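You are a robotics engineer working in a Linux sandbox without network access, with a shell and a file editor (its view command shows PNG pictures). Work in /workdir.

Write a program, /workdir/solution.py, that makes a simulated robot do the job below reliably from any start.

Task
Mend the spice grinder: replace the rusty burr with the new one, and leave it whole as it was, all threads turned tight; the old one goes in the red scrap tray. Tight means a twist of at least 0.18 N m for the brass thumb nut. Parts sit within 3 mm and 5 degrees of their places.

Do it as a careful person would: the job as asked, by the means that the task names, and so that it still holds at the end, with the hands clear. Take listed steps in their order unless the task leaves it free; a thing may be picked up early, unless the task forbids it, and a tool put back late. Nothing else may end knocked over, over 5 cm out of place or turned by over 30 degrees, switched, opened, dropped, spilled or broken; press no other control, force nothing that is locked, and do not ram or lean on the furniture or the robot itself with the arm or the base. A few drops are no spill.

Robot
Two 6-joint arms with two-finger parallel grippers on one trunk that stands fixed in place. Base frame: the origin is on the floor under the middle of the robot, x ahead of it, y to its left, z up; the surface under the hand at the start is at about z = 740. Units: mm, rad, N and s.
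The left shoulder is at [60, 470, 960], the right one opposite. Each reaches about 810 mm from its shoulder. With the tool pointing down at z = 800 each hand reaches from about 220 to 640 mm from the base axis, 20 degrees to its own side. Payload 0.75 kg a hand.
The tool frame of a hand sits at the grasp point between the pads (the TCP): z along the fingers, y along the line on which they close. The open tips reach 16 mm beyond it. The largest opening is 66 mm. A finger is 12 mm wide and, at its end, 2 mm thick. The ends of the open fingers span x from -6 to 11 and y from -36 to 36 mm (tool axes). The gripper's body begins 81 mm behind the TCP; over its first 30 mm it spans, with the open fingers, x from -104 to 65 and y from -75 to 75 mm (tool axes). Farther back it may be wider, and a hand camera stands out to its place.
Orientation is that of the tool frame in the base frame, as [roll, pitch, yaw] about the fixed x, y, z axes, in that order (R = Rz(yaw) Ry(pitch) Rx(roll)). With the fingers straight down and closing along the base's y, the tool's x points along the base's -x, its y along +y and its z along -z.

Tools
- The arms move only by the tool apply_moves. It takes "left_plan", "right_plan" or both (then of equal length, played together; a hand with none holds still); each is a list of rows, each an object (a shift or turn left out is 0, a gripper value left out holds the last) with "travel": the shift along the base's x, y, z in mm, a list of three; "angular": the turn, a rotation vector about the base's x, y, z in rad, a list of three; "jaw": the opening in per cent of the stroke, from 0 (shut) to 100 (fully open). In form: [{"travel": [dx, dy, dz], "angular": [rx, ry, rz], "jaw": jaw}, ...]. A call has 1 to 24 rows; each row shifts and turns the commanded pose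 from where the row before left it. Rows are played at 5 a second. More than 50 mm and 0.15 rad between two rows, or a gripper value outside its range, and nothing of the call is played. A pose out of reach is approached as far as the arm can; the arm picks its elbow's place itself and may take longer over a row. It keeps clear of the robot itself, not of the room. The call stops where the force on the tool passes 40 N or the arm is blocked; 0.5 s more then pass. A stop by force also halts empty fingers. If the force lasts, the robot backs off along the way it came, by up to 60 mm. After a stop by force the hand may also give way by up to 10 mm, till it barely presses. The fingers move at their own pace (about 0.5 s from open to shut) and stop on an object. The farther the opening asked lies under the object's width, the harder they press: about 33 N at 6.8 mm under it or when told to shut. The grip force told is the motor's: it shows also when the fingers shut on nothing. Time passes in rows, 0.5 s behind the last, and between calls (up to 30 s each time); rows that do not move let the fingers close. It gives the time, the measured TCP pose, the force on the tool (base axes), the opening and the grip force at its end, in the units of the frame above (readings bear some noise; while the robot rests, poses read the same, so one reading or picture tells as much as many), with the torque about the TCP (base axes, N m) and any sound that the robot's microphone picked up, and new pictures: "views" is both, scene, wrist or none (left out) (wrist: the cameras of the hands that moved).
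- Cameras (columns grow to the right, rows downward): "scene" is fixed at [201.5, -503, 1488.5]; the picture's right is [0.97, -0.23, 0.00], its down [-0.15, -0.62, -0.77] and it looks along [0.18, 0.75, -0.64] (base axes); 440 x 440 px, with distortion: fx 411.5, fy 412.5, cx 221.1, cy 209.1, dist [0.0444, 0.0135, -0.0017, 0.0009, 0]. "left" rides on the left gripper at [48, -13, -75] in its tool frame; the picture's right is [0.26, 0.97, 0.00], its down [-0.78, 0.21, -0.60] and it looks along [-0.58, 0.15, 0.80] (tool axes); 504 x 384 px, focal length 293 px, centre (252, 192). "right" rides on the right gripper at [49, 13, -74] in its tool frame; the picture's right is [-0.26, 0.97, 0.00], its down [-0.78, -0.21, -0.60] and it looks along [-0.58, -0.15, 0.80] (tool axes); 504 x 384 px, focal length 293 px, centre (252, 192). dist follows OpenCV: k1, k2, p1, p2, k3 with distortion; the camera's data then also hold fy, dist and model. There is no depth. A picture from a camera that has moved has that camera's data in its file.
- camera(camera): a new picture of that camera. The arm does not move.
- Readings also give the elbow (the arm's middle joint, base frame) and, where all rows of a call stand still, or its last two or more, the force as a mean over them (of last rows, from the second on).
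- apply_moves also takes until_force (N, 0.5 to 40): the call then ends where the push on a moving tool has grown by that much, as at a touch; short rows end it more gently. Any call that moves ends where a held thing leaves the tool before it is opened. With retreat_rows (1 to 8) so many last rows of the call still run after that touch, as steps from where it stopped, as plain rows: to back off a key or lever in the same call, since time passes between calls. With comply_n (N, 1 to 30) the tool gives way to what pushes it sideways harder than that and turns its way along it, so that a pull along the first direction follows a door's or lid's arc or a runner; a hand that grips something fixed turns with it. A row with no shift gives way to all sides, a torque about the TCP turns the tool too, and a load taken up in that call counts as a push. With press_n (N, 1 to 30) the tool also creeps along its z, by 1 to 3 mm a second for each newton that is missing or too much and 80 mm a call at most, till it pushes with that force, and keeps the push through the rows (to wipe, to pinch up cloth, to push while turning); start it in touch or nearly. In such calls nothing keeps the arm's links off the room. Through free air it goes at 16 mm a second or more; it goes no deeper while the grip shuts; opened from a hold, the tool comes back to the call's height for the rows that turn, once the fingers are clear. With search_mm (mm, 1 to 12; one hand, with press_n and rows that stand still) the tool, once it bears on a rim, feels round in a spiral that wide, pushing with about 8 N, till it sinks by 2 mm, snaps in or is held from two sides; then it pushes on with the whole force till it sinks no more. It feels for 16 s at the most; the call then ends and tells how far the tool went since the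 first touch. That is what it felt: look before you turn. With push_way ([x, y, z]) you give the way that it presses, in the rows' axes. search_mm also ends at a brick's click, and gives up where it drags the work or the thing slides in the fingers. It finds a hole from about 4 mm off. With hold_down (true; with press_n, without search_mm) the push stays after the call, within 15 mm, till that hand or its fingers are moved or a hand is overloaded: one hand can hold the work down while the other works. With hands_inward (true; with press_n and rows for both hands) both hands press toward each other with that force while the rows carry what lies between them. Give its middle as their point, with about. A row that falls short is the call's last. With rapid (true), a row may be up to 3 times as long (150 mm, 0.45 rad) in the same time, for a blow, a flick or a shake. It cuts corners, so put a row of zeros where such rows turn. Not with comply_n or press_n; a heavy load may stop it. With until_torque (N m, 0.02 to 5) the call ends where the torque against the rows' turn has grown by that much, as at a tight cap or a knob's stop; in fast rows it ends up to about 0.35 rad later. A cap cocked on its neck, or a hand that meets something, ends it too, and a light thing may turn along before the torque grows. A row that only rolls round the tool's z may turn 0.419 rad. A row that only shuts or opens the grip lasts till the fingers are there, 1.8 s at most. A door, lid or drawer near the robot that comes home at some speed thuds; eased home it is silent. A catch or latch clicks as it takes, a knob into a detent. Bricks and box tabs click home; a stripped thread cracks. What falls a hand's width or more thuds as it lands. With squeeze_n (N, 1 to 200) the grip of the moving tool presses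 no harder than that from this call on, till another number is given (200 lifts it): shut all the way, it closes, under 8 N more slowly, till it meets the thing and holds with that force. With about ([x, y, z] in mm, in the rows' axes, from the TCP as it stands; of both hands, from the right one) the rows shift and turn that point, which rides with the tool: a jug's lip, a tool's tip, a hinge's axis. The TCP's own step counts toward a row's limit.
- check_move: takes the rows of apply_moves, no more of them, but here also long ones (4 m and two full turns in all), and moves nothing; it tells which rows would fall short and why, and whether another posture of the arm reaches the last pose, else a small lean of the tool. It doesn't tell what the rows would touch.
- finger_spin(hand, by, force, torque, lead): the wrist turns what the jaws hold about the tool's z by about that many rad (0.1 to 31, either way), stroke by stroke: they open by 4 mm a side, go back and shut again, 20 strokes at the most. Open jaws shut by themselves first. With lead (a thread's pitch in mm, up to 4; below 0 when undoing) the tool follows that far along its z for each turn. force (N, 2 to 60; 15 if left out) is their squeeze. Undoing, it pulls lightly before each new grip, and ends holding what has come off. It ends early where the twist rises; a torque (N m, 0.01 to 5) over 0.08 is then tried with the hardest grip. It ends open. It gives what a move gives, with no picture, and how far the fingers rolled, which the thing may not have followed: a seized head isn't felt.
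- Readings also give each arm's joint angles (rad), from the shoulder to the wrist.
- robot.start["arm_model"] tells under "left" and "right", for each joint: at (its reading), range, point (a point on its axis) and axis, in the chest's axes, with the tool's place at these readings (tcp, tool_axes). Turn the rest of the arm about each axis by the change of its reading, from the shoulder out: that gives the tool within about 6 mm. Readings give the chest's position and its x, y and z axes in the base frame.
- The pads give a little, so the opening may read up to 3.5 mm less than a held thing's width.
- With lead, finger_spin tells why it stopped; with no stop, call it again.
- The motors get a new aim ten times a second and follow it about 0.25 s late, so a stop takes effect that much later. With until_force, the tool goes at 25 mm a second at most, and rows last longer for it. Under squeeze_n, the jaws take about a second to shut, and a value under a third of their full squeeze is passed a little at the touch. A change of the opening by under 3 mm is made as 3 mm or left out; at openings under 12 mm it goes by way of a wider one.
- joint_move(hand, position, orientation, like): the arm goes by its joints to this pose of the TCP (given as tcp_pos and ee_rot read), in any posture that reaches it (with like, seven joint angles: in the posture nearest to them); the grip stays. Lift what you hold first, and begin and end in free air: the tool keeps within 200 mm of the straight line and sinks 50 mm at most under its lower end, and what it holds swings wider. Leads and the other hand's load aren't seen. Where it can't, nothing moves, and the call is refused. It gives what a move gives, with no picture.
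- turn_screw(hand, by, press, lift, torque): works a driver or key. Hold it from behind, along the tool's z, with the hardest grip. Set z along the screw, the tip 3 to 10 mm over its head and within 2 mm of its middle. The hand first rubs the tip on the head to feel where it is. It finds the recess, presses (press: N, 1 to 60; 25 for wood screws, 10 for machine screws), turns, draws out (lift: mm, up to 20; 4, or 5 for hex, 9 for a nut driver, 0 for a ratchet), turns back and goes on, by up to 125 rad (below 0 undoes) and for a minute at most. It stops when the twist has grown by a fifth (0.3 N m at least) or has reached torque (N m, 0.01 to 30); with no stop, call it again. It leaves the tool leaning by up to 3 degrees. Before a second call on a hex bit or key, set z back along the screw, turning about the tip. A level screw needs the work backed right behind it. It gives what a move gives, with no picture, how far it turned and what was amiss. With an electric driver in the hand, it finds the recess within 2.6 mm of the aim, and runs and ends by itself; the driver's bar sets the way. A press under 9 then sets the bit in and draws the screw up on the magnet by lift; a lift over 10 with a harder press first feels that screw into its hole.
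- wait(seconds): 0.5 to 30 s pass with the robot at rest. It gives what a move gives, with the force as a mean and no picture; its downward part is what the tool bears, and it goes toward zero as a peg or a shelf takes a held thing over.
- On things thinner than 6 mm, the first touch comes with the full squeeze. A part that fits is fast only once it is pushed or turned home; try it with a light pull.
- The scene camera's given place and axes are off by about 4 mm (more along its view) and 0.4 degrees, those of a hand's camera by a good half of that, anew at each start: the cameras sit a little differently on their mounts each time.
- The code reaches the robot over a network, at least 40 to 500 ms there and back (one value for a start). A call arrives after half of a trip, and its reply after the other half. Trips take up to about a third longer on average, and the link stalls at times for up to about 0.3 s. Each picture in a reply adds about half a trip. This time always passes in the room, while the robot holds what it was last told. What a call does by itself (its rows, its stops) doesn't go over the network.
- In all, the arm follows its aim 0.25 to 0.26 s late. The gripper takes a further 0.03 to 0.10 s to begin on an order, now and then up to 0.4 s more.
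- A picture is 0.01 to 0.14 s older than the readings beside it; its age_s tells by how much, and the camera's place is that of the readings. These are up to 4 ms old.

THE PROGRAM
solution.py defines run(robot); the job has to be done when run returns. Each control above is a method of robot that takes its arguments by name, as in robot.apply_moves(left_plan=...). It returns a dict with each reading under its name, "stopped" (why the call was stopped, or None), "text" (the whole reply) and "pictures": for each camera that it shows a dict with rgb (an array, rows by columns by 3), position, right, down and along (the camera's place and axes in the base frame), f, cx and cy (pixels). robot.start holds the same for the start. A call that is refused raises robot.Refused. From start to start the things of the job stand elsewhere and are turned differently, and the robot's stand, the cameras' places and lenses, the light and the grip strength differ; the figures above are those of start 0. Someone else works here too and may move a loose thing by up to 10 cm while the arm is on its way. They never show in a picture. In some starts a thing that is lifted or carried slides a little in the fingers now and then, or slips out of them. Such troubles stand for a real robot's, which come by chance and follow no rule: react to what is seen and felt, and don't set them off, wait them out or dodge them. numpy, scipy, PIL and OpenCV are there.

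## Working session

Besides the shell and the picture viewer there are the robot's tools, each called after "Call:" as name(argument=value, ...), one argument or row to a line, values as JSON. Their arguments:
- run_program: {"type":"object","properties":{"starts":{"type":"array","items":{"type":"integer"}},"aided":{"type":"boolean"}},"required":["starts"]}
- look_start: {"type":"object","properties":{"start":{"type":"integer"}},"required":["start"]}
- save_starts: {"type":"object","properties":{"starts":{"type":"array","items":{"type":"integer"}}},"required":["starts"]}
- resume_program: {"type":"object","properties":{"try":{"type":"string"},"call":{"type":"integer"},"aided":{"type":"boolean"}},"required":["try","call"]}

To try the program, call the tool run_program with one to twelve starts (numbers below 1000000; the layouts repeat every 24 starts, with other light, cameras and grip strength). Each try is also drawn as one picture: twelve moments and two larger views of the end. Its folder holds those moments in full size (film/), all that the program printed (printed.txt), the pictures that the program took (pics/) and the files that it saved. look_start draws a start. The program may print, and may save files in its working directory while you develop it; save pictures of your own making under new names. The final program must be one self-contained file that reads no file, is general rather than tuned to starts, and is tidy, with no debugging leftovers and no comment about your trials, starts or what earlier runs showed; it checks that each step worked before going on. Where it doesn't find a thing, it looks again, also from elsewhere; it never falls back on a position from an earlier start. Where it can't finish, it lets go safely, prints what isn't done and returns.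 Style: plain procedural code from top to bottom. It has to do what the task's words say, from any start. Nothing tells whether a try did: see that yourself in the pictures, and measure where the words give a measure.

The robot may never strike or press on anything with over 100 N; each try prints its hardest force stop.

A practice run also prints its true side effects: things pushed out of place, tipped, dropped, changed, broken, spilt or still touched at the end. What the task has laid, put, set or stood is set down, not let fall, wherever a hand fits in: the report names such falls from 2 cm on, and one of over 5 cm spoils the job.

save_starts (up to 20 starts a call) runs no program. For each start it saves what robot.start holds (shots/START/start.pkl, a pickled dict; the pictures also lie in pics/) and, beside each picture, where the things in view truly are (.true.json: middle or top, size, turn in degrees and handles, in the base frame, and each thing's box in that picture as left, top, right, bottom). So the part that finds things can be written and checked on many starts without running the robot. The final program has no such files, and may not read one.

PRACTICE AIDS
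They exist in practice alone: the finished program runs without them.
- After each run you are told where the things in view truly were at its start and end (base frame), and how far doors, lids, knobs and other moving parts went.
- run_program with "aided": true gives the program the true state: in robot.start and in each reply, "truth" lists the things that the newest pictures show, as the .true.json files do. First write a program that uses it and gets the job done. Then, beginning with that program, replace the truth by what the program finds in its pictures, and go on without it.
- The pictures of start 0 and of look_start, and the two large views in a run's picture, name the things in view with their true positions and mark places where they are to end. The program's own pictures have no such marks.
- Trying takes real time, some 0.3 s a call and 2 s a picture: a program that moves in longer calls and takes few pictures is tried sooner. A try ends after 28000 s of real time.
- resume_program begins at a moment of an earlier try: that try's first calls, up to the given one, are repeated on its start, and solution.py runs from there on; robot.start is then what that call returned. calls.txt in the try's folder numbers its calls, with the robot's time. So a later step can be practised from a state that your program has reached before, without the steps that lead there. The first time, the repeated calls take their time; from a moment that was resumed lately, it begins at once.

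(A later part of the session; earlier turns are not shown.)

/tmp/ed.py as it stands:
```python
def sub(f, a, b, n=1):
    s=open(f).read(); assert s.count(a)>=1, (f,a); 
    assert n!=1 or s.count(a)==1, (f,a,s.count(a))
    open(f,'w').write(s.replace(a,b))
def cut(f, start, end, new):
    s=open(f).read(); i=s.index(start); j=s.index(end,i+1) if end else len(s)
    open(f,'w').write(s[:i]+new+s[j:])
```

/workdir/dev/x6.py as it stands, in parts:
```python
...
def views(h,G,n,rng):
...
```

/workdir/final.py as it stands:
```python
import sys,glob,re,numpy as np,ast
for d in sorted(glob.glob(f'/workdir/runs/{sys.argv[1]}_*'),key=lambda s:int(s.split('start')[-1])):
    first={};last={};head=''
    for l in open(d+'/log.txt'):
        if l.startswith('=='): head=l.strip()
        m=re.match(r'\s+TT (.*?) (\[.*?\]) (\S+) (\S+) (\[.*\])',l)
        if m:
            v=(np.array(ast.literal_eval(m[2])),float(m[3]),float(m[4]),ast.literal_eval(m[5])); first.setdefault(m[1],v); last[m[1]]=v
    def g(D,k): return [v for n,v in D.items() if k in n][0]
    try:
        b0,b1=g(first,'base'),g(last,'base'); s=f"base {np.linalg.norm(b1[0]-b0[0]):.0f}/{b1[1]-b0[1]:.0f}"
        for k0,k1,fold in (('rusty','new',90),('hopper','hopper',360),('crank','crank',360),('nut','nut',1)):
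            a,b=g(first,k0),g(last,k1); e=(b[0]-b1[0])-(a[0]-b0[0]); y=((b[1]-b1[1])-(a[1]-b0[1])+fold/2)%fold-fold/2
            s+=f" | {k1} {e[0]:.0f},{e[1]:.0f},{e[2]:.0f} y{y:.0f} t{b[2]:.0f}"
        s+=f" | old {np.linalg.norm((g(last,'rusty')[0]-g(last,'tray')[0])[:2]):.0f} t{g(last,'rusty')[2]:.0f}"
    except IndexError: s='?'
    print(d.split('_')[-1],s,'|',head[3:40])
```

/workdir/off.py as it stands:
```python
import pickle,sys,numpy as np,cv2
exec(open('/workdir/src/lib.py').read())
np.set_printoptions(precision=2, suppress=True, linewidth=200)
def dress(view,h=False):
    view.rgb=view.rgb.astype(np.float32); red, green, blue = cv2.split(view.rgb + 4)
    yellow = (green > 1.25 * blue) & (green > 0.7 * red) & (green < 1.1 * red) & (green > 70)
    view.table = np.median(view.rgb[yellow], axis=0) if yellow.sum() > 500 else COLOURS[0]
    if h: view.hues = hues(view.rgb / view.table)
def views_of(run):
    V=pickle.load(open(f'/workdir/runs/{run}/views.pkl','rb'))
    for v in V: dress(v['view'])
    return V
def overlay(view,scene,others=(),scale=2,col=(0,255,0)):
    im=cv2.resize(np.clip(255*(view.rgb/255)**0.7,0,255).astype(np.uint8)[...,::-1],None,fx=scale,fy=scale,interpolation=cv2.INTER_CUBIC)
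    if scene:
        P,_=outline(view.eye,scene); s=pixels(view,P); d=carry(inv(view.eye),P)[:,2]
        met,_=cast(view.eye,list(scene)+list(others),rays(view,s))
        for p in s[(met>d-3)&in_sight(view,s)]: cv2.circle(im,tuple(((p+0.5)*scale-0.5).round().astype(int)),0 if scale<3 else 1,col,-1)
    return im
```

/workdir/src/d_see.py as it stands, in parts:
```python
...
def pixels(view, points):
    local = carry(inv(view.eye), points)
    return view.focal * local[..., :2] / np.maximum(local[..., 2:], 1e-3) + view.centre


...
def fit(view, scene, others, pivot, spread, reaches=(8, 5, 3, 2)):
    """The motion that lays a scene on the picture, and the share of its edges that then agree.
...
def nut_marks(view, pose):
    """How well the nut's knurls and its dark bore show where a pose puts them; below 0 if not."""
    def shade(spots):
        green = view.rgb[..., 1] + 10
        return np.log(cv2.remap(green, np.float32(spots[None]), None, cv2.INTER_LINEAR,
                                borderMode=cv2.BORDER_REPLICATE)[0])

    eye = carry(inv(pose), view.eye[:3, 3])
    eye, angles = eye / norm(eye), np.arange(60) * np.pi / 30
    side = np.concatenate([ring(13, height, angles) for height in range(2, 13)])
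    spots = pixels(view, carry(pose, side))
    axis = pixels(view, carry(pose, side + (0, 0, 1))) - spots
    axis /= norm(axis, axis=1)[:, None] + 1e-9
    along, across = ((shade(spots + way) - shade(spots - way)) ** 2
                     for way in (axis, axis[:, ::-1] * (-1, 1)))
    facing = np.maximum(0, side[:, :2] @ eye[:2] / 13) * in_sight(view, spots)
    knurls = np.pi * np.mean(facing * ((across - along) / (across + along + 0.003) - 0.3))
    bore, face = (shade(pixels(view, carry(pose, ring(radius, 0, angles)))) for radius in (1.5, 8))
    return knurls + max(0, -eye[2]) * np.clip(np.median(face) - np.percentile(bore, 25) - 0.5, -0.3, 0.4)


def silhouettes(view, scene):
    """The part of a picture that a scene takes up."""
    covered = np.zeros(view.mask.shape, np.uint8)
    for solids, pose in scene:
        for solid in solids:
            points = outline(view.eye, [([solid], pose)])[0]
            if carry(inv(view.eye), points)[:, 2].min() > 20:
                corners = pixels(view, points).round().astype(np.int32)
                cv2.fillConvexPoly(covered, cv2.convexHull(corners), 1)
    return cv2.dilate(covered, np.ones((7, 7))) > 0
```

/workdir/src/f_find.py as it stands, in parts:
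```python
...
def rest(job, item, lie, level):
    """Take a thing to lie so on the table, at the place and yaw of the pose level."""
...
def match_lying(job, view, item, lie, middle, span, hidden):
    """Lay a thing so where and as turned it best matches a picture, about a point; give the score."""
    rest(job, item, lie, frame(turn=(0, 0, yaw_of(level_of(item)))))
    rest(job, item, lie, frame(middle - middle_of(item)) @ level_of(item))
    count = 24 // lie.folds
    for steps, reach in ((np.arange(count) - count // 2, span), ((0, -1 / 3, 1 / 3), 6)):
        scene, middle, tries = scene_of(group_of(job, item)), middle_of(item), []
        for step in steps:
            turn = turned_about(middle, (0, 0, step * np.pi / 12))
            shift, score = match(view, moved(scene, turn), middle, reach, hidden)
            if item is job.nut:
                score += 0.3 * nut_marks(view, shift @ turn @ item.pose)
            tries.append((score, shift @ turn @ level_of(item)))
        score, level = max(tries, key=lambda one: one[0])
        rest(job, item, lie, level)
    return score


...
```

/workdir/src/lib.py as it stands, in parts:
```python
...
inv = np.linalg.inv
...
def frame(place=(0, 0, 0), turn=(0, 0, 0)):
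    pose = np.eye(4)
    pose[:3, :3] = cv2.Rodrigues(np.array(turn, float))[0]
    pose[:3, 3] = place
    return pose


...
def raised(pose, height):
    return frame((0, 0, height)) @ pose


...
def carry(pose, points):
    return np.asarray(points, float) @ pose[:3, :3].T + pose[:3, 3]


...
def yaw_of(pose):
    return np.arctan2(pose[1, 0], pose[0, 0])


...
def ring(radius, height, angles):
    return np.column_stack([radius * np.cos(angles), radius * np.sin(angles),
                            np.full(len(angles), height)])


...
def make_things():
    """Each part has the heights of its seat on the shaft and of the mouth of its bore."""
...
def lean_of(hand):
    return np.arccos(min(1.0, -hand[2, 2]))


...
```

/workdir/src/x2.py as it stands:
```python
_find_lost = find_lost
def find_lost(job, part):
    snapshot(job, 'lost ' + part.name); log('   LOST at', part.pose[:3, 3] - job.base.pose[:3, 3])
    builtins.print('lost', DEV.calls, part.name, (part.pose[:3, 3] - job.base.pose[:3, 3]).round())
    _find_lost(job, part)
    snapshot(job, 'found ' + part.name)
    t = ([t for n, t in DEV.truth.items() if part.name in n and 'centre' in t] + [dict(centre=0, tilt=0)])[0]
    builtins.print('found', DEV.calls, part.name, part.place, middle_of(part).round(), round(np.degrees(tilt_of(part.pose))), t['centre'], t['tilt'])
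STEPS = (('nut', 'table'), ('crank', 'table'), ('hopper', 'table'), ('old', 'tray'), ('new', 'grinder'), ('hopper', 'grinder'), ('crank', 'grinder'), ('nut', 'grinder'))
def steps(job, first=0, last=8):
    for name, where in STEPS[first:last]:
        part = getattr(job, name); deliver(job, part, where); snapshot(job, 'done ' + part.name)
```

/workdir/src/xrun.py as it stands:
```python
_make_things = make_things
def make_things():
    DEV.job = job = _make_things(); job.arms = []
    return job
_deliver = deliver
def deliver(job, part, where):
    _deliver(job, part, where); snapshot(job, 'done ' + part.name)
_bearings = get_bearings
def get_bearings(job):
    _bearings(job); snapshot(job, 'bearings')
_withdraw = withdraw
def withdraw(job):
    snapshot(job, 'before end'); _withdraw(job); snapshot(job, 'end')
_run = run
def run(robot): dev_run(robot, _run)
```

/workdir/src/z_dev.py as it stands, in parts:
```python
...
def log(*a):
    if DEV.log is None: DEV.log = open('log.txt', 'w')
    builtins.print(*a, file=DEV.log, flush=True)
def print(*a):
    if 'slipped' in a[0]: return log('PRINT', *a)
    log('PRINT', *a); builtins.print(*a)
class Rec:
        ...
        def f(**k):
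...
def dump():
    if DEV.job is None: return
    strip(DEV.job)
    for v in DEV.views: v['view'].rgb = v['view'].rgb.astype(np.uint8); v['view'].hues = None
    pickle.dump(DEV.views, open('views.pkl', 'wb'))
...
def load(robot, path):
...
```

View /tmp/ov.png

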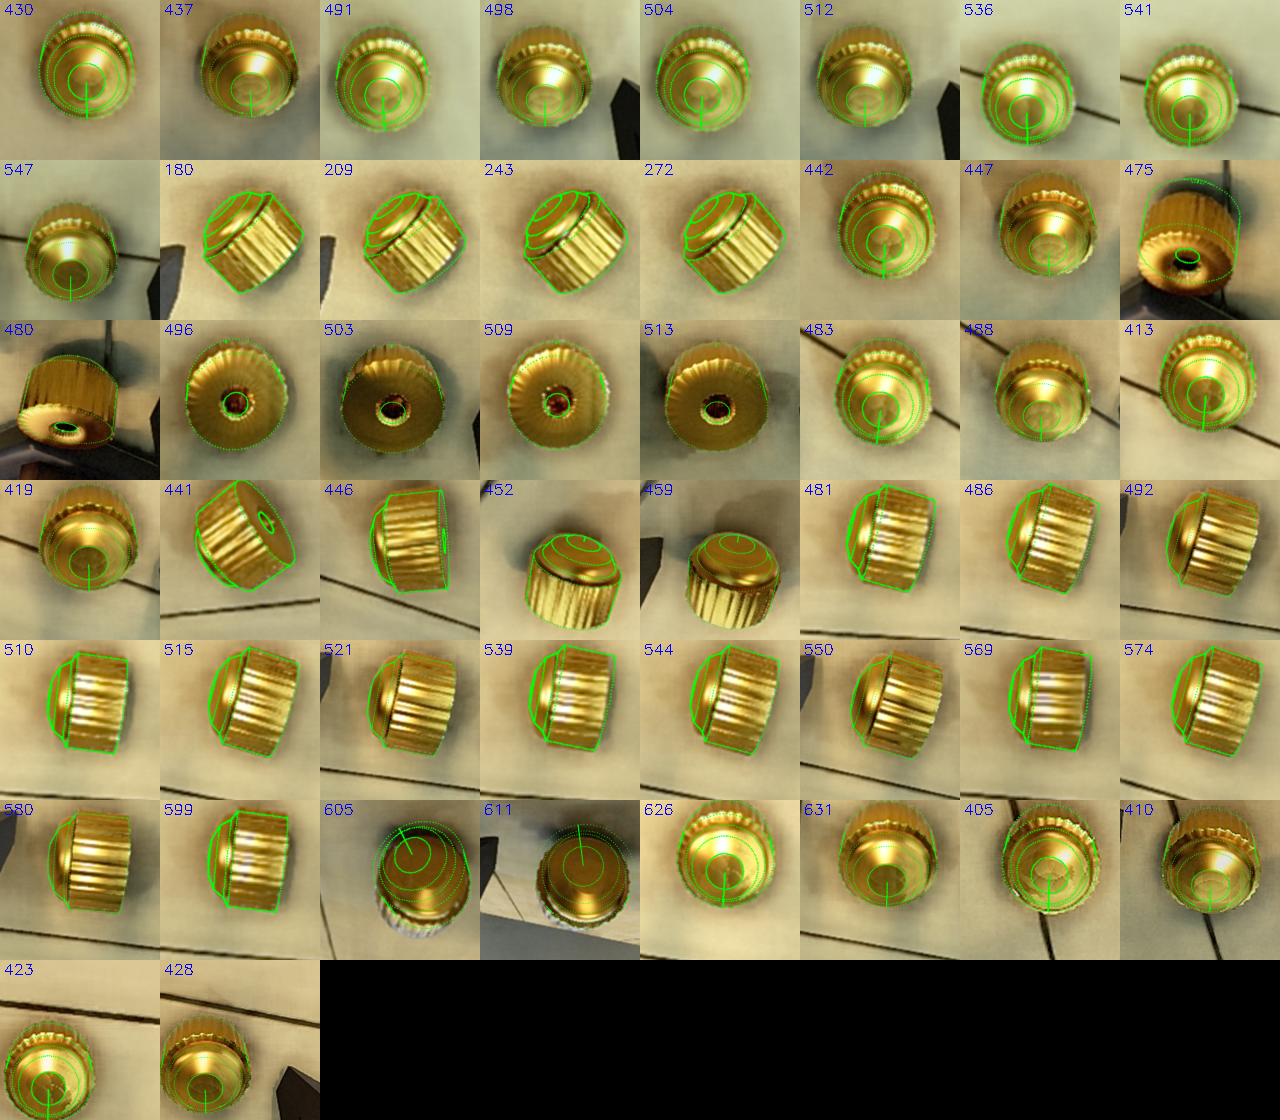

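```bash
cd /workdir; cat > /tmp/c4.py <<'E'
exec(open('/workdir/off.py').read())
D=pickle.load(open('/workdir/dev/nuts.pkl','rb'))
job=make_things(); job.main=1; nut=job.nut; nut.place='lost'
for v in D:
    if v['depth']>200: continue
    view=v['view']; dress(view,True); t=v['nut']; true=int(round(t['tilt']/90))
    if true==1 or true==0 and v['run'] not in ('021_start3','025_start26','025_start25','025_start32','025_start31','025_start34'): continue
    lie=nut.lies[2]
    nut.pose=np.eye(4); rest(job,nut,lie,frame(t['centre']))
    sc=match_lying(job,view,nut,lie,np.array(t['centre'],float),40,False)
    def shade(r): return cv2.remap(view.rgb[...,1]+10, np.float32(pixels(view,carry(nut.pose,ring(r,0,np.arange(60)*np.pi/30)))[None]), None, cv2.INTER_LINEAR)[0]/view.table[1]
    print(true,v['run'],v['call'],np.percentile(shade(1.5),[10,25,50]),np.percentile(shade(8),[10,25,50]), np.log(np.percentile(shade(8),20)/np.percentile(shade(1.5),20)).round(2))
    view.rgb=None; view.hues=None
E
python3 /tmp/c4.py | sort
```

```text
0 021_start3 491 [0.74 0.8  0.86] [0.44 0.47 0.93] -0.52
0 021_start3 498 [0.67 0.72 0.85] [0.32 0.41 0.54] -0.62
0 021_start3 504 [0.75 0.8  0.84] [0.44 0.47 0.95] -0.54
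0 021_start3 512 [0.68 0.72 0.83] [0.34 0.39 0.57] -0.67
0 021_start3 536 [0.55 0.62 0.72] [0.47 0.49 0.94] -0.19
0 021_start3 541 [0.58 0.65 0.7 ] [0.46 0.52 0.91] -0.25
0 021_start3 547 [0.36 0.38 0.48] [0.37 0.4  0.54] 0.01
0 025_start25 483 [0.54 0.58 0.63] [0.35 0.44 1.01] -0.28
0 025_start25 488 [0.64 0.69 0.83] [0.35 0.47 0.72] -0.41
0 025_start26 413 [0.45 0.48 0.53] [0.4  0.44 1.06] -0.08
0 025_start26 419 [0.29 0.29 0.32] [0.32 0.4  0.63] 0.3
0 025_start26 626 [0.45 0.5  0.58] [0.42 0.46 0.9 ] -0.08
0 025_start26 631 [0.32 0.33 0.36] [0.34 0.38 0.57] 0.09
0 025_start31 423 [0.42 0.45 0.49] [0.4  0.44 0.88] -0.02
0 025_start31 428 [0.28 0.29 0.3 ] [0.38 0.44 0.52] 0.37
0 025_start32 355 [0.44 0.49 0.52] [0.41 0.44 1.02] -0.09
0 025_start32 360 [0.35 0.36 0.38] [0.35 0.41 0.66] 0.12
0 025_start34 394 [0.52 0.53 0.6 ] [0.42 0.5  0.89] -0.07
0 025_start34 400 [0.36 0.38 0.41] [0.34 0.39 0.54] 0.0
2 025_start24 475 [0.06 0.06 0.07] [0.22 0.33 0.57] 1.54
2 025_start24 480 [0.08 0.08 0.09] [0.12 0.22 0.9 ] 0.55
2 025_start24 496 [0.07 0.07 0.09] [0.3  0.34 0.42] 1.56
2 025_start24 503 [0.07 0.07 0.07] [0.19 0.24 0.28] 1.26
2 025_start24 509 [0.07 0.09 0.12] [0.35 0.37 0.43] 1.49
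2 025_start24 513 [0.06 0.07 0.07] [0.29 0.3  0.31] 1.53
```

```bash
cd /workdir/src; cat > /tmp/p1.py <<'E'
exec(open('/tmp/ed.py').read())
cut('d_see.py','    bore, face = (shade','def silhouettes','''    bore = np.percentile(shade(pixels(view, carry(pose, ring(1.5, 0, angles)))), 25)
    return knurls + max(0, -eye[2]) * np.clip(np.log(0.17) - bore, -0.4, 0.4)


''')
sub('d_see.py','green = view.rgb[..., 1] + 10','green = (view.rgb[..., 1] + 10) / view.table[1]')
sub('f_find.py','score += 0.3 * nut_marks','score += 0.4 * nut_marks')
E
python3 /tmp/p1.py; ./build.sh x2.py xrun.py; cd ..;  python3 /tmp/c3.py | tail -3; ./lg.sh 025_start24 277 365 170 | grep -v "stops so far" | sed -n 18,200p
```

```text
0 21 21 [0.   0.01 0.03] 0.07
1 23 23 [0.04 0.07 0.09] 0.145
2 6 6 [0.07 0.07 0.16] 0.171
297 512.0 l steady_look/slide_on [362.1 87.5 1004.9] q5 0.40 w 16.8 F [2.1 -2.8 -0.9] M [6 0 -2] rel [-0 1.1 230.1] [0.7 0 89.3]
T new burr [-0.7 -0.8 -0.2] tool [0.2 -1 0.2] yaw -176.5 tilt 1 vs 0.6
fit 298 ['grinder'] share 0.80 moved [0.4 -0.1 0.7] [-0 0 -0.2]
299 513.5 l settle/slide_on [359.7 87.4 989.5] q5 0.42 w 16.8 F [0.9 -0.7 0] M [5 -1 -2] rel [1 -0.7 214.2] [0.3 -0 90.3]
300 514.7 l nudge/settle [360.2 87.3 988.1] q5 0.42 w 16.8 F [1.3 -1.6 -0.3] M [1 1 3] rel [0.8 -0.1 212.7] [0.4 0 90.3]
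301 516.0 l nudge/settle [359.2 88.7 986.5] q5 0.41 w 16.8 F [-3.3 3.5 -2.1] M [-2 -5 2] rel [0.3 -2.4 211.2] [-0.4 0.1 89.9]
302 517.2 l nudge/settle [360.6 87.5 986.4] q5 0.41 w 16.8 F [-1.4 1.7 -1.4] M [-1 0 -1] rel [0.3 -0.2 211.1] [0.1 0 89.9]
303 518.0 l steady_look/slide_on [360.6 87.6 986.4] q5 0.41 w 16.8 F [-0.7 0.6 -0.6] M [1 -4 -3] rel [0.2 -0.2 211.1] [0.1 0 89.8]
T new burr [0.3 -0.2 0.2] tool [-0.4 -0 -0.2] yaw -176.8 tilt 0 vs 0.1
fit 304 ['grinder'] share 0.83 moved [-0.5 -0.1 0.5] [-0.1 -0 -0]
305 519.4 l settle/slide_on [361.1 87.8 980.3] q5 0.41 w 16.8 F [0.4 -1.2 -0.6] M [-3 -3 -3] rel [-0.7 0.4 205.2] [0.2 0.1 89.9]
306 520.6 l nudge/settle [361.1 87.9 980.1] q5 0.41 w 16.8 F [-1.2 0.4 -1.8] M [-2 -3 -2] rel [-0.8 0.2 205] [0.1 0.1 89.9]
307 521.9 l nudge/settle [361.1 88 979.8] q5 0.41 w 16.8 F [-0.1 -0.6 -0.6] M [3 2 1] rel [-0.8 0.1 204.7] [0.1 0.1 90.2]
308 523.1 l nudge/settle [360.5 88.3 977.9] q5 0.41 w 16.8 F [-1.2 1.5 -2.3] M [0 -5 -3] rel [-0.7 -0.8 202.8] [-0.4 0.1 90.4]
309 524.3 l nudge/settle [360.2 87.5 978.1] q5 0.41 w 16.8 F [-0.4 -0.4 -1.7] M [3 -1 2] rel [0.2 -0.5 202.9] [-0.3 -0.1 90.2]
STOP 311 stopped in row 12 (left hand): the force on the tool changed by as much as was asked; the commanded pose now lies on the row's line, as far along as the tool got
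311 533.3 l lower/slide_on [360.8 87.8 874.4] q5 0.41 w 16.8 F [-1 -0.3 0.1] M [-1 0 -1] rel [-0.6 -0 99.3] [0.2 0.1 90]
312 534.5 l set_jaw/let_go [360.8 87.8 874.4] q5 0.41 w 37.8 F [-0.7 0.1 0] M [-2 -4 3] 
313 535.9 l check_seat/mount [361.7 86.9 912.7] q5 0.41 w 37.8 F [1.1 -0.4 -1.7] M [0 0 -1] 
314 536.8 l steady_look/check_seat [361.7 86.7 914.2] q5 0.41 w 37.8 F [0.4 -0.4 -1.4] M [-2 3 1] 
fit 315 ['grinder'] share 0.65 moved [0.2 0.6 0] [-0.1 0.1 -0.2]
fit 315 ['new burr'] share 0.44 moved [-0.4 -0.6 -4.2] [-0.5 0.2 5.2]
fit 315 ['new burr'] share 0.39 moved [-0.2 -0.1 0.9] [-0.3 0.3 4.4]
fit 315 ['new burr'] share 0.29 moved [0.5 -0.1 -0.8] [-0.3 1.4 -34.1]
fit 315 ['new burr'] share 0.46 moved [-0.7 -0.7 -7.9] [-0.3 -0 4.8]
316 539.2 l check_seat/mount [361.3 86.7 975.4] q5 0.41 w 37.8 F [0.2 0 -1.8] M [-1 -3 1] 
PRINT the new burr does not sit right; trying again
317 540.3 l back_off/deliver [361.8 86.1 1000.4] q5 0.41 w 37.8 F [-0.8 0.8 -0.9] M [-1 -2 -4] 
318 541.8 l set_jaw/reach_for [361.4 86.5 1001.3] q5 0.41 w 43.7 F [0.3 -0.7 -0.7] M [2 -3 0] 
319 543.5 l travel/reach_for [359.3 88.5 938.7] q5 -0.03 w 43.7 F [0.7 -0.7 0.8] M [1 4 4] 
320 544.4 l reset_aim/reach_for [358.5 89.2 934.3] q5 -0.03 w 43.7 F [0.3 -0.7 0.2] M [3 0 2] 
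321 545.2 l steady_look/reach_for [358.5 89.2 934.1] q5 -0.03 w 43.7 F [-0.2 0.4 -0.3] M [-3 0 -2] 
fit 322 ['grinder'] share 0.60 moved [0.1 0.5 -0.2] [-0.2 -0.1 0.3]
323 546.8 l reach_for/take [360.4 89.2 899.3] q5 -0.02 w 43.7 F [-0.2 0.5 1.3] M [1 3 -1] 
324 548.1 l nudge/settle [359.2 89.1 898.6] q5 -0.03 w 43.7 F [-0.4 -0.2 0.4] M [0 -3 -2] 
325 549.4 l nudge/settle [359.5 88.6 898.7] q5 -0.02 w 43.7 F [2.4 -1.4 0.1] M [1 5 -1] 
326 551.1 l reach_for/take [360.3 87 882.4] q5 -0.02 w 43.7 F [-0.5 0.6 0.9] M [2 2 4] 
327 552.0 l steady_look/reach_for [360.1 87 882.2] q5 -0.02 w 43.7 F [-0.9 -0.5 0.5] M [2 3 2] 
fit 328 ['grinder'] share 0.52 moved [-0.1 0.2 -0.2] [-0.3 0 0.1]
329 553.8 l nudge/settle [358 87.7 877.6] q5 -0.02 w 43.7 F [0 0.5 1.8] M [0 -7 -1] 
330 555.0 l nudge/settle [356.1 89.2 874.8] q5 -0.02 w 43.7 F [-0.7 2.1 -0.1] M [1 -3 -1] 
331 556.2 l nudge/settle [358.1 86.5 877.1] q5 -0.02 w 43.7 F [-0.5 0.4 -0.3] M [2 3 1] 
332 557.4 l nudge/settle [358.1 86.6 877.2] q5 -0.02 w 43.7 F [0 0.5 -0.8] M [1 -3 1] 
333 558.7 l nudge/settle [358.2 87.6 877.7] q5 -0.03 w 43.7 F [-0.8 -0.4 -0.6] M [4 2 0] 
334 559.9 l set_jaw/close_on [359.5 88.2 877.9] q5 -0.03 w 16.8 F [-0.6 0.2 -0.6] M [4 -3 0] 
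335 564.5 l draw_off/take [359 90 966] q5 -0.03 w 16.8 F [1.1 -1.7 -2.2] M [-7 -5 -6] rel [-1.1 -1.8 191.3] [-0.7 0.4 94.8]
336 565.6 l draw_off/take [359.3 89.5 976] q5 -0.03 w 16.8 F [-0.1 0.2 -3.1] M [-3 -2 1] rel [-0.9 -1.2 201.3] [-0.8 0.5 94.8]
337 566.8 l draw_off/take [358.4 88.2 989.7] q5 -0.03 w 16.8 F [0.3 -1.5 -0.8] M [2 3 1] rel [1.1 -0.4 214.9] [0 -0.1 94.8]
338 567.9 l travel/slide_on [359.7 89.1 1002.8] q5 -0.11 w 16.8 F [-1.3 1.7 -2] M [-2 0 1] rel [-0.7 0.1 228] [0.1 0.3 90.3]
339 568.7 l steady_look/slide_on [359.7 89.2 1003.1] q5 -0.11 w 16.8 F [-0.6 1 -1.5] M [-2 2 -1] rel [-0.8 0 228.3] [0.1 0.3 90.3]
T new burr [-0.6 -0.9 -2] tool [-0.5 -1 2] yaw 174.5 tilt 1 vs 0.2
fit 340 ['grinder'] share 0.83 moved [0.1 0.5 0.5] [-0 0.1 -0.1]
341 570.0 l settle/slide_on [361.1 88 993.7] q5 -0.11 w 16.8 F [0.3 -0.1 -0.3] M [0 1 5] rel [-1.4 1.6 218.2] [0.8 0.1 90]
342 571.1 l settle/slide_on [356.9 87.7 984.1] q5 -0.11 w 16.8 F [0.6 -0.7 -1.2] M [2 -1 1] rel [1.8 -1.9 208.6] [-0.2 -0.3 89.8]
343 572.4 l nudge/settle [357.3 87.8 981.1] q5 -0.11 w 16.8 F [-1.2 1.7 -0.6] M [0 1 1] rel [1.3 -2.1 205.6] [-0.8 0.1 89.9]
344 573.6 l nudge/settle [358.8 86.8 983.2] q5 -0.12 w 16.8 F [-1.5 2.1 -1.9] M [-5 0 3] rel [0.9 -0 207.7] [-0.4 0.1 89.5]
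345 574.8 l nudge/settle [359.7 86.3 983.1] q5 -0.11 w 16.8 F [1.4 -0.7 -1.2] M [1 -4 -4] rel [0.7 1.1 207.6] [-0.1 0.1 89.7]
346 576.0 l nudge/settle [359.3 86.8 983.3] q5 -0.11 w 16.8 F [1.5 -1.3 -0.7] M [-1 0 -3] rel [0.5 0.4 207.8] [-0.3 0.2 89.8]
347 577.3 l nudge/settle [358.7 87.4 983.5] q5 -0.11 w 16.8 F [2.3 -2.5 -0.6] M [5 -1 -3] rel [0.5 -0.5 208] [-0.4 0.3 89.9]
348 578.1 l steady_look/slide_on [358.8 87.4 983.7] q5 -0.11 w 16.8 F [1.7 -1.7 -1.5] M [2 -1 -2] rel [0.5 -0.4 208.2] [-0.4 0.3 89.9]
T new burr [0.3 0.1 -2.7] tool [-0.1 0.3 2.7] yaw 174.0 tilt 0 vs 0.4
fit 349 ['grinder'] share 0.79 moved [0.1 -0.1 0.4] [-0.1 0.1 -0.1]
350 579.6 l nudge/settle [359.2 87.1 982.6] q5 -0.11 w 16.8 F [1.8 -3.4 -0.6] M [-1 -5 2] rel [0.3 0.2 207.1] [-0.1 0.2 90]
351 581.0 l nudge/settle [358.9 87.3 981.7] q5 -0.11 w 16.8 F [1.2 -1.3 -1.4] M [4 -4 -1] rel [0.4 -0.1 206.2] [0 0.2 90]
352 582.2 l nudge/settle [359.7 86.7 981.4] q5 -0.11 w 16.8 F [2.2 -3.4 -0.6] M [1 -3 -3] rel [0.3 1.1 205.9] [0.3 0.1 90.1]
353 583.4 l nudge/settle [359.3 87.1 980] q5 -0.11 w 16.8 F [3 -2.6 0.2] M [4 0 0] rel [0.3 0.4 204.5] [0.2 0.2 90.1]
STOP 355 stopped in row 13 (left hand): the force on the tool changed by as much as was asked; the commanded pose now lies on the row's line, as far along as the tool got
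355 592.4 l lower/slide_on [359.4 87.6 877.5] q5 -0.11 w 16.8 F [0 -0.8 0.7] M [-5 -2 3] rel [-0.1 0.3 102] [0.5 -0.2 90.3]
STOP 356 stopped in row 3 (left hand): the force on the tool changed by as much as was asked; the commanded pose now lies on the row's line, as far along as the tool got
356 593.9 l lower/slide_on [359.4 87.6 877.5] q5 -0.11 w 16.8 F [-0.3 -0.7 -0.1] M [1 -5 1] rel [-0.1 0.4 102] [0.5 -0.2 90.3]
357 595.1 l set_jaw/let_go [359.1 89.9 878.7] q5 -0.11 w 37.8 F [-1.7 1.5 -0.4] M [1 -2 4] 
358 596.5 l check_seat/mount [359.6 88.3 915.6] q5 -0.11 w 37.8 F [-0.4 -0.5 -1.1] M [-1 -3 4] 
359 597.3 l steady_look/check_seat [359.9 88.2 916.2] q5 -0.11 w 37.8 F [0 -0.8 -1.6] M [-2 -3 4] 
fit 360 ['grinder'] share 0.60 moved [0.5 0.4 -0.2] [0 0 0.3]
fit 360 ['new burr'] share 0.42 moved [-0.4 -0 -4.6] [0 0.4 -4.5]
fit 360 ['new burr'] share 0.47 moved [-0.2 0.2 0.1] [0.3 0.7 -3.7]
fit 360 ['new burr'] share 0.19 moved [-0.3 -0.6 0.9] [0.6 -0.5 -2.5]
fit 360 ['new burr'] share 0.44 moved [-0.7 0.2 -8.7] [0.3 0.3 -4.5]
361 599.5 l check_seat/mount [359.9 88.1 977.4] q5 -0.12 w 37.8 F [-0.1 -0.1 -1] M [2 -3 -2] 
== done new burr: call 361 t 599.5 real 610 cpu 49
362 600.6 l set_jaw/reach_for [359.8 87.8 978.4] q5 -0.12 w 45.6 F [0.4 0 -1] M [1 -3 1] 
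363 605.1 l travel/reach_for [475.5 568.5 878.2] q5 -0.02 w 45.6 F [-0.3 -2 1.7] M [4 3 2] 
364 605.9 l reset_aim/reach_for [474.6 568.6 875.1] q5 -0.02 w 45.6 F [0.3 0.2 1.4] M [-3 -2 -1] 
365 606.7 l steady_look/reach_for [474.5 568.6 874.9] q5 -0.02 w 45.6 F [0.7 -1 1.2] M [-1 7 -2] 
fit 366 ['hopper'] share 0.54 moved [-2.5 -1.4 1.6] [0.1 -0.1 -0]
```

```bash
cd /workdir; python3 final.py 021 | cut -c1-170; python3 final.py 025 | cut -c1-170; grep -h "T new burr" runs/02[15]_*/log.txt | grep -v TT | awk '{for(i=1;i<=NF;i++) if($i=="yaw") {y=$(i+1); y=(y+405)%90-45; printf "%.1f ", y}}'
```

```text
start0 base 4/-3 | new 0,0,0 y1 t0 | hopper 0,0,0 y0 t0 | crank -2,2,0 y-1 t0 | nut 0,0,0 y0 t0 | old 6 t0 | done thumb nut: call 544 t 860.4 real
start1 base 1/0 | new -1,0,0 y0 t0 | hopper -1,0,0 y0 t0 | crank -1,0,0 y-1 t0 | nut 0,0,0 y0 t0 | old 5 t0 | done thumb nut: call 675 t 1249.0 rea
start2 base 0/0 | new -1,0,0 y0 t0 | hopper 0,0,0 y0 t0 | crank -1,0,0 y-2 t0 | nut 0,0,0 y0 t0 | old 4 t0 | done thumb nut: call 553 t 1021.9 rea
start3 base 0/0 | new 0,0,0 y4 t0 | hopper 1,-1,0 y0 t0 | crank -1,-3,-3 y0 t10 | nut 11,155,-184 y0 t174 | old 8 t0 | exception: call 567 t 857.6 real 791 
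start4 base 1/0 | new -152,-429,-100 y9 t0 | hopper -157,8,-100 y-48 t0 | crank 105,392,-172 y99 t0 | nut 5,174,-184 y0 t0 | old 156 t0 | exception: call 321 t 513.4 real
start5 base 0/-1 | new 0,0,0 y1 t0 | hopper 1,0,0 y1 t0 | crank -1,0,0 y0 t0 | nut 0,0,0 y0 t0 | old 2 t0 | done thumb nut: call 597 t 928.0 real
start6 base 0/0 | new 0,0,0 y0 t0 | hopper 1,0,0 y3 t0 | crank 0,-1,0 y-1 t0 | nut 0,0,0 y0 t0 | old 8 t0 | done thumb nut: call 599 t 981.1 real
start7 base 14/9 | new 0,-1,0 y0 t0 | hopper -1,0,0 y2 t0 | crank 6,2,-3 y0 t10 | nut -3,21,-70 y0 t173 | old 6 t0 | exception: call 1651 t 2401.1 real 19
start8 base 0/1 | new 160,8,-100 y29 t0 | hopper 1,1,0 y2 t0 | crank 45,362,-172 y-9 t0 | nut 33,169,-184 y0 t0 | old 186 t0 | exception: call 671 t 924.2 real 797 
start9 base 4/-2 | new 0,0,0 y0 t0 | hopper 1,0,0 y0 t0 | crank -2,1,0 y0 t0 | nut 0,0,0 y0 t0 | old 4 t0 | done thumb nut: call 534 t 913.3 real
start10 base 0/0 | new -1,-1,0 y0 t0 | hopper 0,-1,0 y0 t0 | crank -1,0,0 y-1 t0 | nut 0,0,0 y0 t0 | old 1 t0 | done thumb nut: call 541 t 799.0 real
start11 base 0/0 | new 0,0,0 y0 t0 | hopper 0,0,0 y0 t0 | crank 0,0,0 y-1 t0 | nut 0,0,0 y0 t0 | old 6 t0 | done thumb nut: call 491 t 756.4 real
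start24 base 0/0 | new 0,0,0 y-6 t0 | hopper -1,0,0 y-1 t0 | crank -2,-1,-3 y-1 t7 | nut -682,262,-921 y0 t90 | old 2 t0 | end: call 662 t 1038.1 real 937 cpu 7
start25 base 0/0 | new 0,0,0 y-1 t0 | hopper 0,0,0 y0 t0 | crank 0,0,0 y-1 t0 | nut 0,0,0 y0 t0 | old 2 t0 | end: call 609 t 1053.8 real 997 cpu 7
start26 base 0/0 | new 0,0,0 y0 t0 | hopper 0,1,0 y0 t0 | crank -1,0,0 y-1 t0 | nut 0,0,0 y0 t0 | old 3 t0 | end: call 749 t 1320.6 real 1167 cpu 
start27 base 0/0 | new 215,-151,-100 y40 t0 | hopper 131,277,-100 y38 t0 | crank -10,375,-172 y-40 t0 | nut 26,172,-184 y0 t0 | old 193 t0 | end: call 531 t 964.0 real 78
start28 base 3/-3 | new 0,0,0 y0 t0 | hopper -1,0,0 y1 t0 | crank -2,0,0 y-1 t0 | nut 0,0,0 y0 t0 | old 7 t0 | end: call 564 t 944.7 real 962 cpu 65
start29 base 0/0 | new 19,-192,-100 y-35 t0 | hopper 0,0,0 y0 t0 | crank 0,0,0 y0 t0 | nut 0,0,0 y0 t0 | old 376 t0 | end: call 72 t 174.1 real 167 cpu 19
start30 base 1/0 | new -265,-157,-840 y-20 t0 | hopper -60,289,-100 y-39 t0 | crank 34,406,-172 y60 t0 | nut -57,185,-184 y0 t0 | old 9 t0 | end: call 443 t 772.5 real 67
start31 base 0/0 | new -1,0,0 y0 t0 | hopper -1,0,0 y-1 t0 | crank -1,0,0 y-1 t0 | nut 0,0,0 y0 t0 | old 1 t0 | end: call 559 t 892.4 real 885 cpu 71
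start32 base 0/0 | new -1,0,0 y0 t0 | hopper -1,0,0 y0 t0 | crank -1,0,0 y-1 t0 | nut 0,0,0 y0 t0 | old 0 t0 | end: call 495 t 869.6 real 864 cpu 60
start33 base 0/0 | new -57,-124,-100 y16 t0 | hopper 0,0,0 y0 t0 | crank 0,0,0 y0 t0 | nut 0,0,0 y0 t0 | old 342 t0 | end: call 45 t 101.4 real 70 cpu 7
start34 base 1/0 | new -1,-1,0 y0 t0 | hopper -1,0,0 y0 t0 | crank 0,-1,0 y-1 t0 | nut 0,0,0 y0 t0 | old 3 t0 | end: call 502 t 824.2 real 823 cpu 65
start35 base 0/0 | new -223,-290,-100 y-26 t0 | hopper 0,0,0 y0 t0 | crank 0,0,0 y0 t0 | nut 0,0,0 y0 t0 | old 263 t0 | before end: call 165 t 312.6 real 264
0.7 0.7 0.4 1.3 -0.2 -0.9 -0.8 -0.2 -0.4 -0.8 -0.8 -0.3 0.2 0.1 0.1 0.3 0.6 -0.2 -0.2 -0.4 -0.4 -0.6 -0.2 -0.1 0.0 0.6 4.6 5.0 5.3 5.4 -0.3 -0.2 0.0 -0.1 -0.4 -1.0 -0.3 0.1 -0.3 -3.3 -3.3 -3.0 -2.9 -1.7 0.2 0.5 -0.1 0.4 0.2 0.0 0.5 0.9 1.0 0.9 3.5 3.2 -5.5 -6.0 -1.4 -1.5 -1.0 -1.0 0.6 0.6 1.1 1.3 0.3 0.7 -0.2 0.1 # notes (dev only)
```

```bash
cd /workdir; cat > /tmp/y1.py <<'E'
exec(open('/workdir/off.py').read())
import glob,os
for d in sorted(glob.glob('/workdir/runs/02[15]_*')):
    if not os.path.exists(d+'/views.pkl'): continue
    V=pickle.load(open(d+'/views.pkl','rb')); prev=None
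    for i,v in enumerate(V):
        if v.get('held')=='new burr' and V[i-1].get('held')!='new burr':
            p=V[i-1]; t0=p['truth']['new burr']; t1=v['truth']['new burr']; g=v['grip']
            est=[f for f in p['fits'] if f['name']==['new burr']]
            e0=(t0['yaw']-np.degrees(yaw_of(est[-1]['motion']@est[-1]['scene'][0][1]))+45)%90-45 if est else np.nan
            e1=(t1['yaw']-np.degrees(yaw_of(v['things']['new burr'][0]))+45)%90-45
            y=inv(g)[:3,1]
            print(d[-12:],v['call'],f"before {e0:.1f} after {e1:.1f} grip yaw {np.degrees(np.arctan2(y[1],y[0]))%90:.0f} width {v['view'].width} lean {np.degrees(lean_of(inv(g))):.0f} arms {p['view'].arm.name}")
E
python3 /tmp/y1.py
```

```text
s/021_start0 290 before -0.3 after 0.7 grip yaw 15 width 16.8 lean 0 arms left
s/021_start1 363 before -0.2 after -0.2 grip yaw 15 width 16.6 lean 0 arms right
s/021_start1 387 before 0.2 after -0.8 grip yaw 15 width 17.0 lean 9 arms left
/021_start10 304 before 0.7 after -0.3 grip yaw 75 width 17.0 lean 0 arms left
/021_start11 268 before 0.3 after 0.3 grip yaw 60 width 16.6 lean 0 arms left
s/021_start2 330 before -0.4 after -0.4 grip yaw 15 width 16.7 lean 0 arms left
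s/021_start3 327 before 0.7 after 0.6 grip yaw 45 width 17.2 lean 18 arms left
s/021_start5 359 before -0.3 after -0.3 grip yaw 75 width 17.0 lean 9 arms left
s/021_start6 289 before -1.0 after -1.0 grip yaw 45 width 17.0 lean 0 arms right
s/021_start6 328 before -0.9 after 0.1 grip yaw 45 width 17.0 lean 9 arms right
s/021_start6 358 before -0.3 after -3.3 grip yaw 30 width 16.6 lean 17 arms left
s/021_start7 299 before 0.7 after 0.5 grip yaw 15 width 16.7 lean 0 arms left
s/021_start9 256 before 0.5 after 0.5 grip yaw 46 width 17.3 lean 0 arms left
/025_start24 298 before -0.5 after 3.5 grip yaw 15 width 16.8 lean 0 arms left
/025_start24 340 before nan after -5.5 grip yaw 75 width 16.8 lean 0 arms left
/025_start25 365 before -1.2 after -1.4 grip yaw 45 width 17.1 lean 9 arms left
/025_start26 320 before -0.3 after -1.0 grip yaw 15 width 16.8 lean 0 arms left
/025_start28 290 before 0.2 after 0.6 grip yaw 60 width 16.8 lean 0 arms left
/025_start31 298 before 1.1 after 1.1 grip yaw 15 width 16.6 lean 0 arms left
/025_start32 256 before 0.4 after 0.3 grip yaw 60 width 16.7 lean 9 arms left
/025_start34 281 before 0.5 after -0.2 grip yaw 75 width 16.8 lean 0 arms left
```

```bash
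cd /workdir; cat > /tmp/y2.py <<'E'
exec(open('/workdir/off.py').read())
import glob,os
out=[]
for d in sorted(glob.glob('/workdir/runs/02[15]_*')):
    if not os.path.exists(d+'/views.pkl'): continue
    V=pickle.load(open(d+'/views.pkl','rb')); n=0
    for i,v in enumerate(V):
        if v.get('held'):
            n=n+1 if V[i-1].get('held')==v['held'] else 0
            if n<3: v['fits']=None; v['run']=d.split('/')[-1]; out.append(v)
pickle.dump(out,open('dev/held.pkl','wb')); print(len(out))
E
python3 /tmp/y2.py; cat > /tmp/y3.py <<'E'
exec(open('/workdir/off.py').read())
D=pickle.load(open('dev/held.pkl','rb')); job=make_things(); ims=[]; E=[]
for v in D:
    if v['held']!='new burr': continue
    view=v['view']; dress(view); view.eye=v['eye']; pose=v['things']['new burr'][0]; t=v['truth']['new burr']
    solids=[job.new.solids[i] for i in (1,3)]
    m,share=fit(view,[(solids,pose)],[],raised(pose,36),(2,2,1,0.01,0.01,0.15),(4,3,2,2))
    e=[(t['yaw']-np.degrees(yaw_of(p))+45)%90-45 for p in (pose,m@pose)]; E.append(e)
    print(v['run'],v['call'],f"{e[0]:.1f} -> {e[1]:.1f} share {share:.2f}", v['err'], carry(m@pose,(0,0,36))-carry(pose,(0,0,36)))
    p=pixels(view,carry(pose,(0,0,30))); im=overlay(view,[(solids,m@pose)],scale=2); ims.append(cv2.resize(cv2.getRectSubPix(im,(280,280),tuple(2*p)),(160,160),interpolation=cv2.INTER_AREA)); view.rgb=None
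print(np.std(E,0))
while len(ims)%8: ims.append(ims[0]*0)
cv2.imwrite('/tmp/ov.png',np.vstack([np.hstack(ims[i:i+8]) for i in range(0,len(ims),8)][:3]))
E
python3 /tmp/y3.py
```

```text
311
021_start0 290 0.7 -> -0.9 share 0.47 [-0.13 -1.49  0.79] [0.3  0.01 0.32]
021_start0 294 0.7 -> 0.1 share 0.62 [-0.76  0.06  1.  ] [ 0.4  -0.1   0.56]
021_start0 303 0.4 -> -1.0 share 0.65 [ 0.21 -0.86  1.52] [ 0.38 -0.07  0.51]
021_start1 363 -0.2 -> -0.3 share 0.59 [0.33 0.19 1.1 ] [-0.18  0.09  0.29]
021_start1 367 -0.9 -> -3.2 share 0.59 [ 0.03 -0.09 -0.87] [ 0.47  0.76 -1.21]
021_start1 387 -0.8 -> 1.0 share 0.50 [ 0.24 -0.59  1.24] [-0.05  0.07  1.81]
021_start1 391 -0.2 -> -0.3 share 0.63 [ 0.24 -0.06  1.94] [0.   0.12 1.62]
021_start1 400 -0.4 -> 0.8 share 0.59 [-0.88 -0.22  1.43] [-0.11  0.11  1.86]
021_start10 304 -0.3 -> 1.1 share 0.49 [-1.94  0.47  2.41] [0.15 0.75 0.27]
021_start10 308 0.2 -> 0.1 share 0.49 [-1.41  1.83  2.48] [ 1.54  0.13 -2.52]
021_start10 312 0.1 -> -0.3 share 0.52 [-0.82  0.25  1.76] [ 0.59  0.36 -0.72]
021_start11 268 0.3 -> -1.3 share 0.49 [-0.14 -0.89  0.64] [0.04 0.23 0.17]
021_start11 272 0.6 -> -5.8 share 0.51 [-0.46  0.39  0.89] [-0.31  0.56  0.68]
021_start11 281 -0.2 -> -5.7 share 0.51 [-0.39  0.16  0.93] [-0.13  0.49  0.39]
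021_start2 330 -0.4 -> 0.0 share 0.63 [-0.29  1.96  0.26] [ 0.26 -0.2  -0.25]
021_start2 334 -0.6 -> -2.0 share 0.61 [-0.96  0.88  1.11] [ 0.18 -0.05 -0.09]
021_start2 337 -0.2 -> -1.4 share 0.66 [-0.14  0.33  1.23] [-0.11  0.07  0.46]
021_start3 327 0.6 -> -2.0 share 0.44 [1.45 1.68 1.76] [0.78 0.16 1.35]
021_start3 331 4.6 -> 0.3 share 0.36 [-0.86 -0.1   1.89] [0.19 0.55 0.97]
021_start3 340 5.0 -> 0.3 share 0.39 [-0.01 -0.67  1.72] [0.14 0.54 1.06]
021_start5 359 -0.3 -> 1.2 share 0.47 [ 1.72 -0.62  1.88] [ 0.72 -0.75  1.42]
021_start5 363 -0.2 -> 0.9 share 0.41 [ 0.88 -0.63  2.36] [ 1.26 -0.3   0.77]
021_start5 371 -0.0 -> -0.9 share 0.49 [ 0.75 -0.    2.46] [ 0.62 -0.3   1.87]
021_start6 289 -1.0 -> 0.4 share 0.59 [ 0.76 -0.22  0.77] [ 0.39  0.08 -0.62]
021_start6 293 -0.3 -> 3.9 share 0.60 [0.83 0.2  0.58] [-0.03 -0.24 -0.01]
021_start6 328 0.1 -> 0.5 share 0.48 [1.3  0.32 0.98] [0.1  0.18 1.  ]
021_start6 332 -0.3 -> -2.8 share 0.52 [0.99 1.05 1.46] [ 0.69  0.66 -0.35]
021_start6 358 -3.3 -> -0.9 share 0.33 [-1.07  2.95  1.67] [-0.82  1.08  1.45]
021_start6 362 -3.3 -> -0.7 share 0.29 [-3.55 -0.07  2.31] [-1.31  0.47  1.34]
021_start6 370 -3.0 -> -1.1 share 0.31 [-3.77  1.03  2.94] [-1.9   0.47  1.85]
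021_start7 299 0.5 -> 0.2 share 0.52 [ 2.04 -0.59  1.72] [ 0.12 -0.03  0.54]
021_start7 303 -0.1 -> -1.3 share 0.57 [-0.52  0.58  1.8 ] [0.44 0.21 0.52]
021_start7 312 0.4 -> -2.4 share 0.56 [0.13 0.61 2.1 ] [0.28 0.11 0.56]
021_start9 256 0.5 -> -0.4 share 0.54 [-1.11 -0.7   0.94] [-0.09  0.02  0.39]
021_start9 261 0.9 -> -2.7 share 0.62 [-1.24  0.43  1.  ] [-0.21  0.17  0.98]
021_start9 270 1.0 -> -3.0 share 0.61 [ 0.06 -0.4   0.76] [-0.01  0.02  0.42]
025_start24 298 3.5 -> 2.3 share 0.53 [-0.66 -0.78 -0.23] [ 1.14 -0.26 -1.26]
025_start24 304 3.2 -> 0.2 share 0.43 [ 0.32 -0.19  0.22] [ 0.33 -0.12 -0.23]
025_start24 340 -5.5 -> -1.3 share 0.54 [-0.61 -0.95 -2.01] [-0.82  0.37 -1.02]
025_start24 349 -6.0 -> 0.7 share 0.54 [ 0.32  0.08 -2.7 ] [-0.51  0.24 -1.56]
025_start25 365 -1.4 -> -1.4 share 0.54 [-0.25 -0.43  0.79] [-0.07 -0.06  0.93]
025_start25 374 -1.5 -> -1.4 share 0.53 [ 0.69 -1.33  1.13] [-0.15 -0.05  1.04]
025_start26 320 -1.0 -> 0.4 share 0.69 [-0.92  0.27  1.51] [-0.21  0.09  0.29]
025_start26 323 -1.0 -> 0.4 share 0.69 [-0.97 -0.54  0.94] [ 0.08 -0.07 -0.37]
025_start28 290 0.6 -> 0.4 share 0.62 [-0.26  1.38  0.52] [ 0.34 -0.17 -0.45]
025_start28 299 0.6 -> 1.0 share 0.62 [-0.05  0.2   0.57] [ 0.14 -0.09 -0.15]
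025_start31 298 1.1 -> 1.6 share 0.66 [-0.27  0.    1.17] [ 0.99 -0.42  0.38]
025_start31 307 1.3 -> 1.4 share 0.59 [0.7  0.15 1.31] [ 1.22 -0.74 -0.42]
025_start32 256 0.3 -> 0.3 share 0.44 [1.66 1.32 0.64] [0.79 0.67 0.22]
025_start32 260 0.7 -> 1.2 share 0.39 [0.74 1.21 0.54] [0.79 0.68 0.21]
025_start34 281 -0.2 -> -3.0 share 0.56 [-0.29  1.4   1.25] [-0.29  0.16  1.95]
025_start34 290 0.1 -> -1.5 share 0.57 [ 0.81 -0.61  1.14] [ 0.55 -0.11  0.27]
[1.89 1.76]
```

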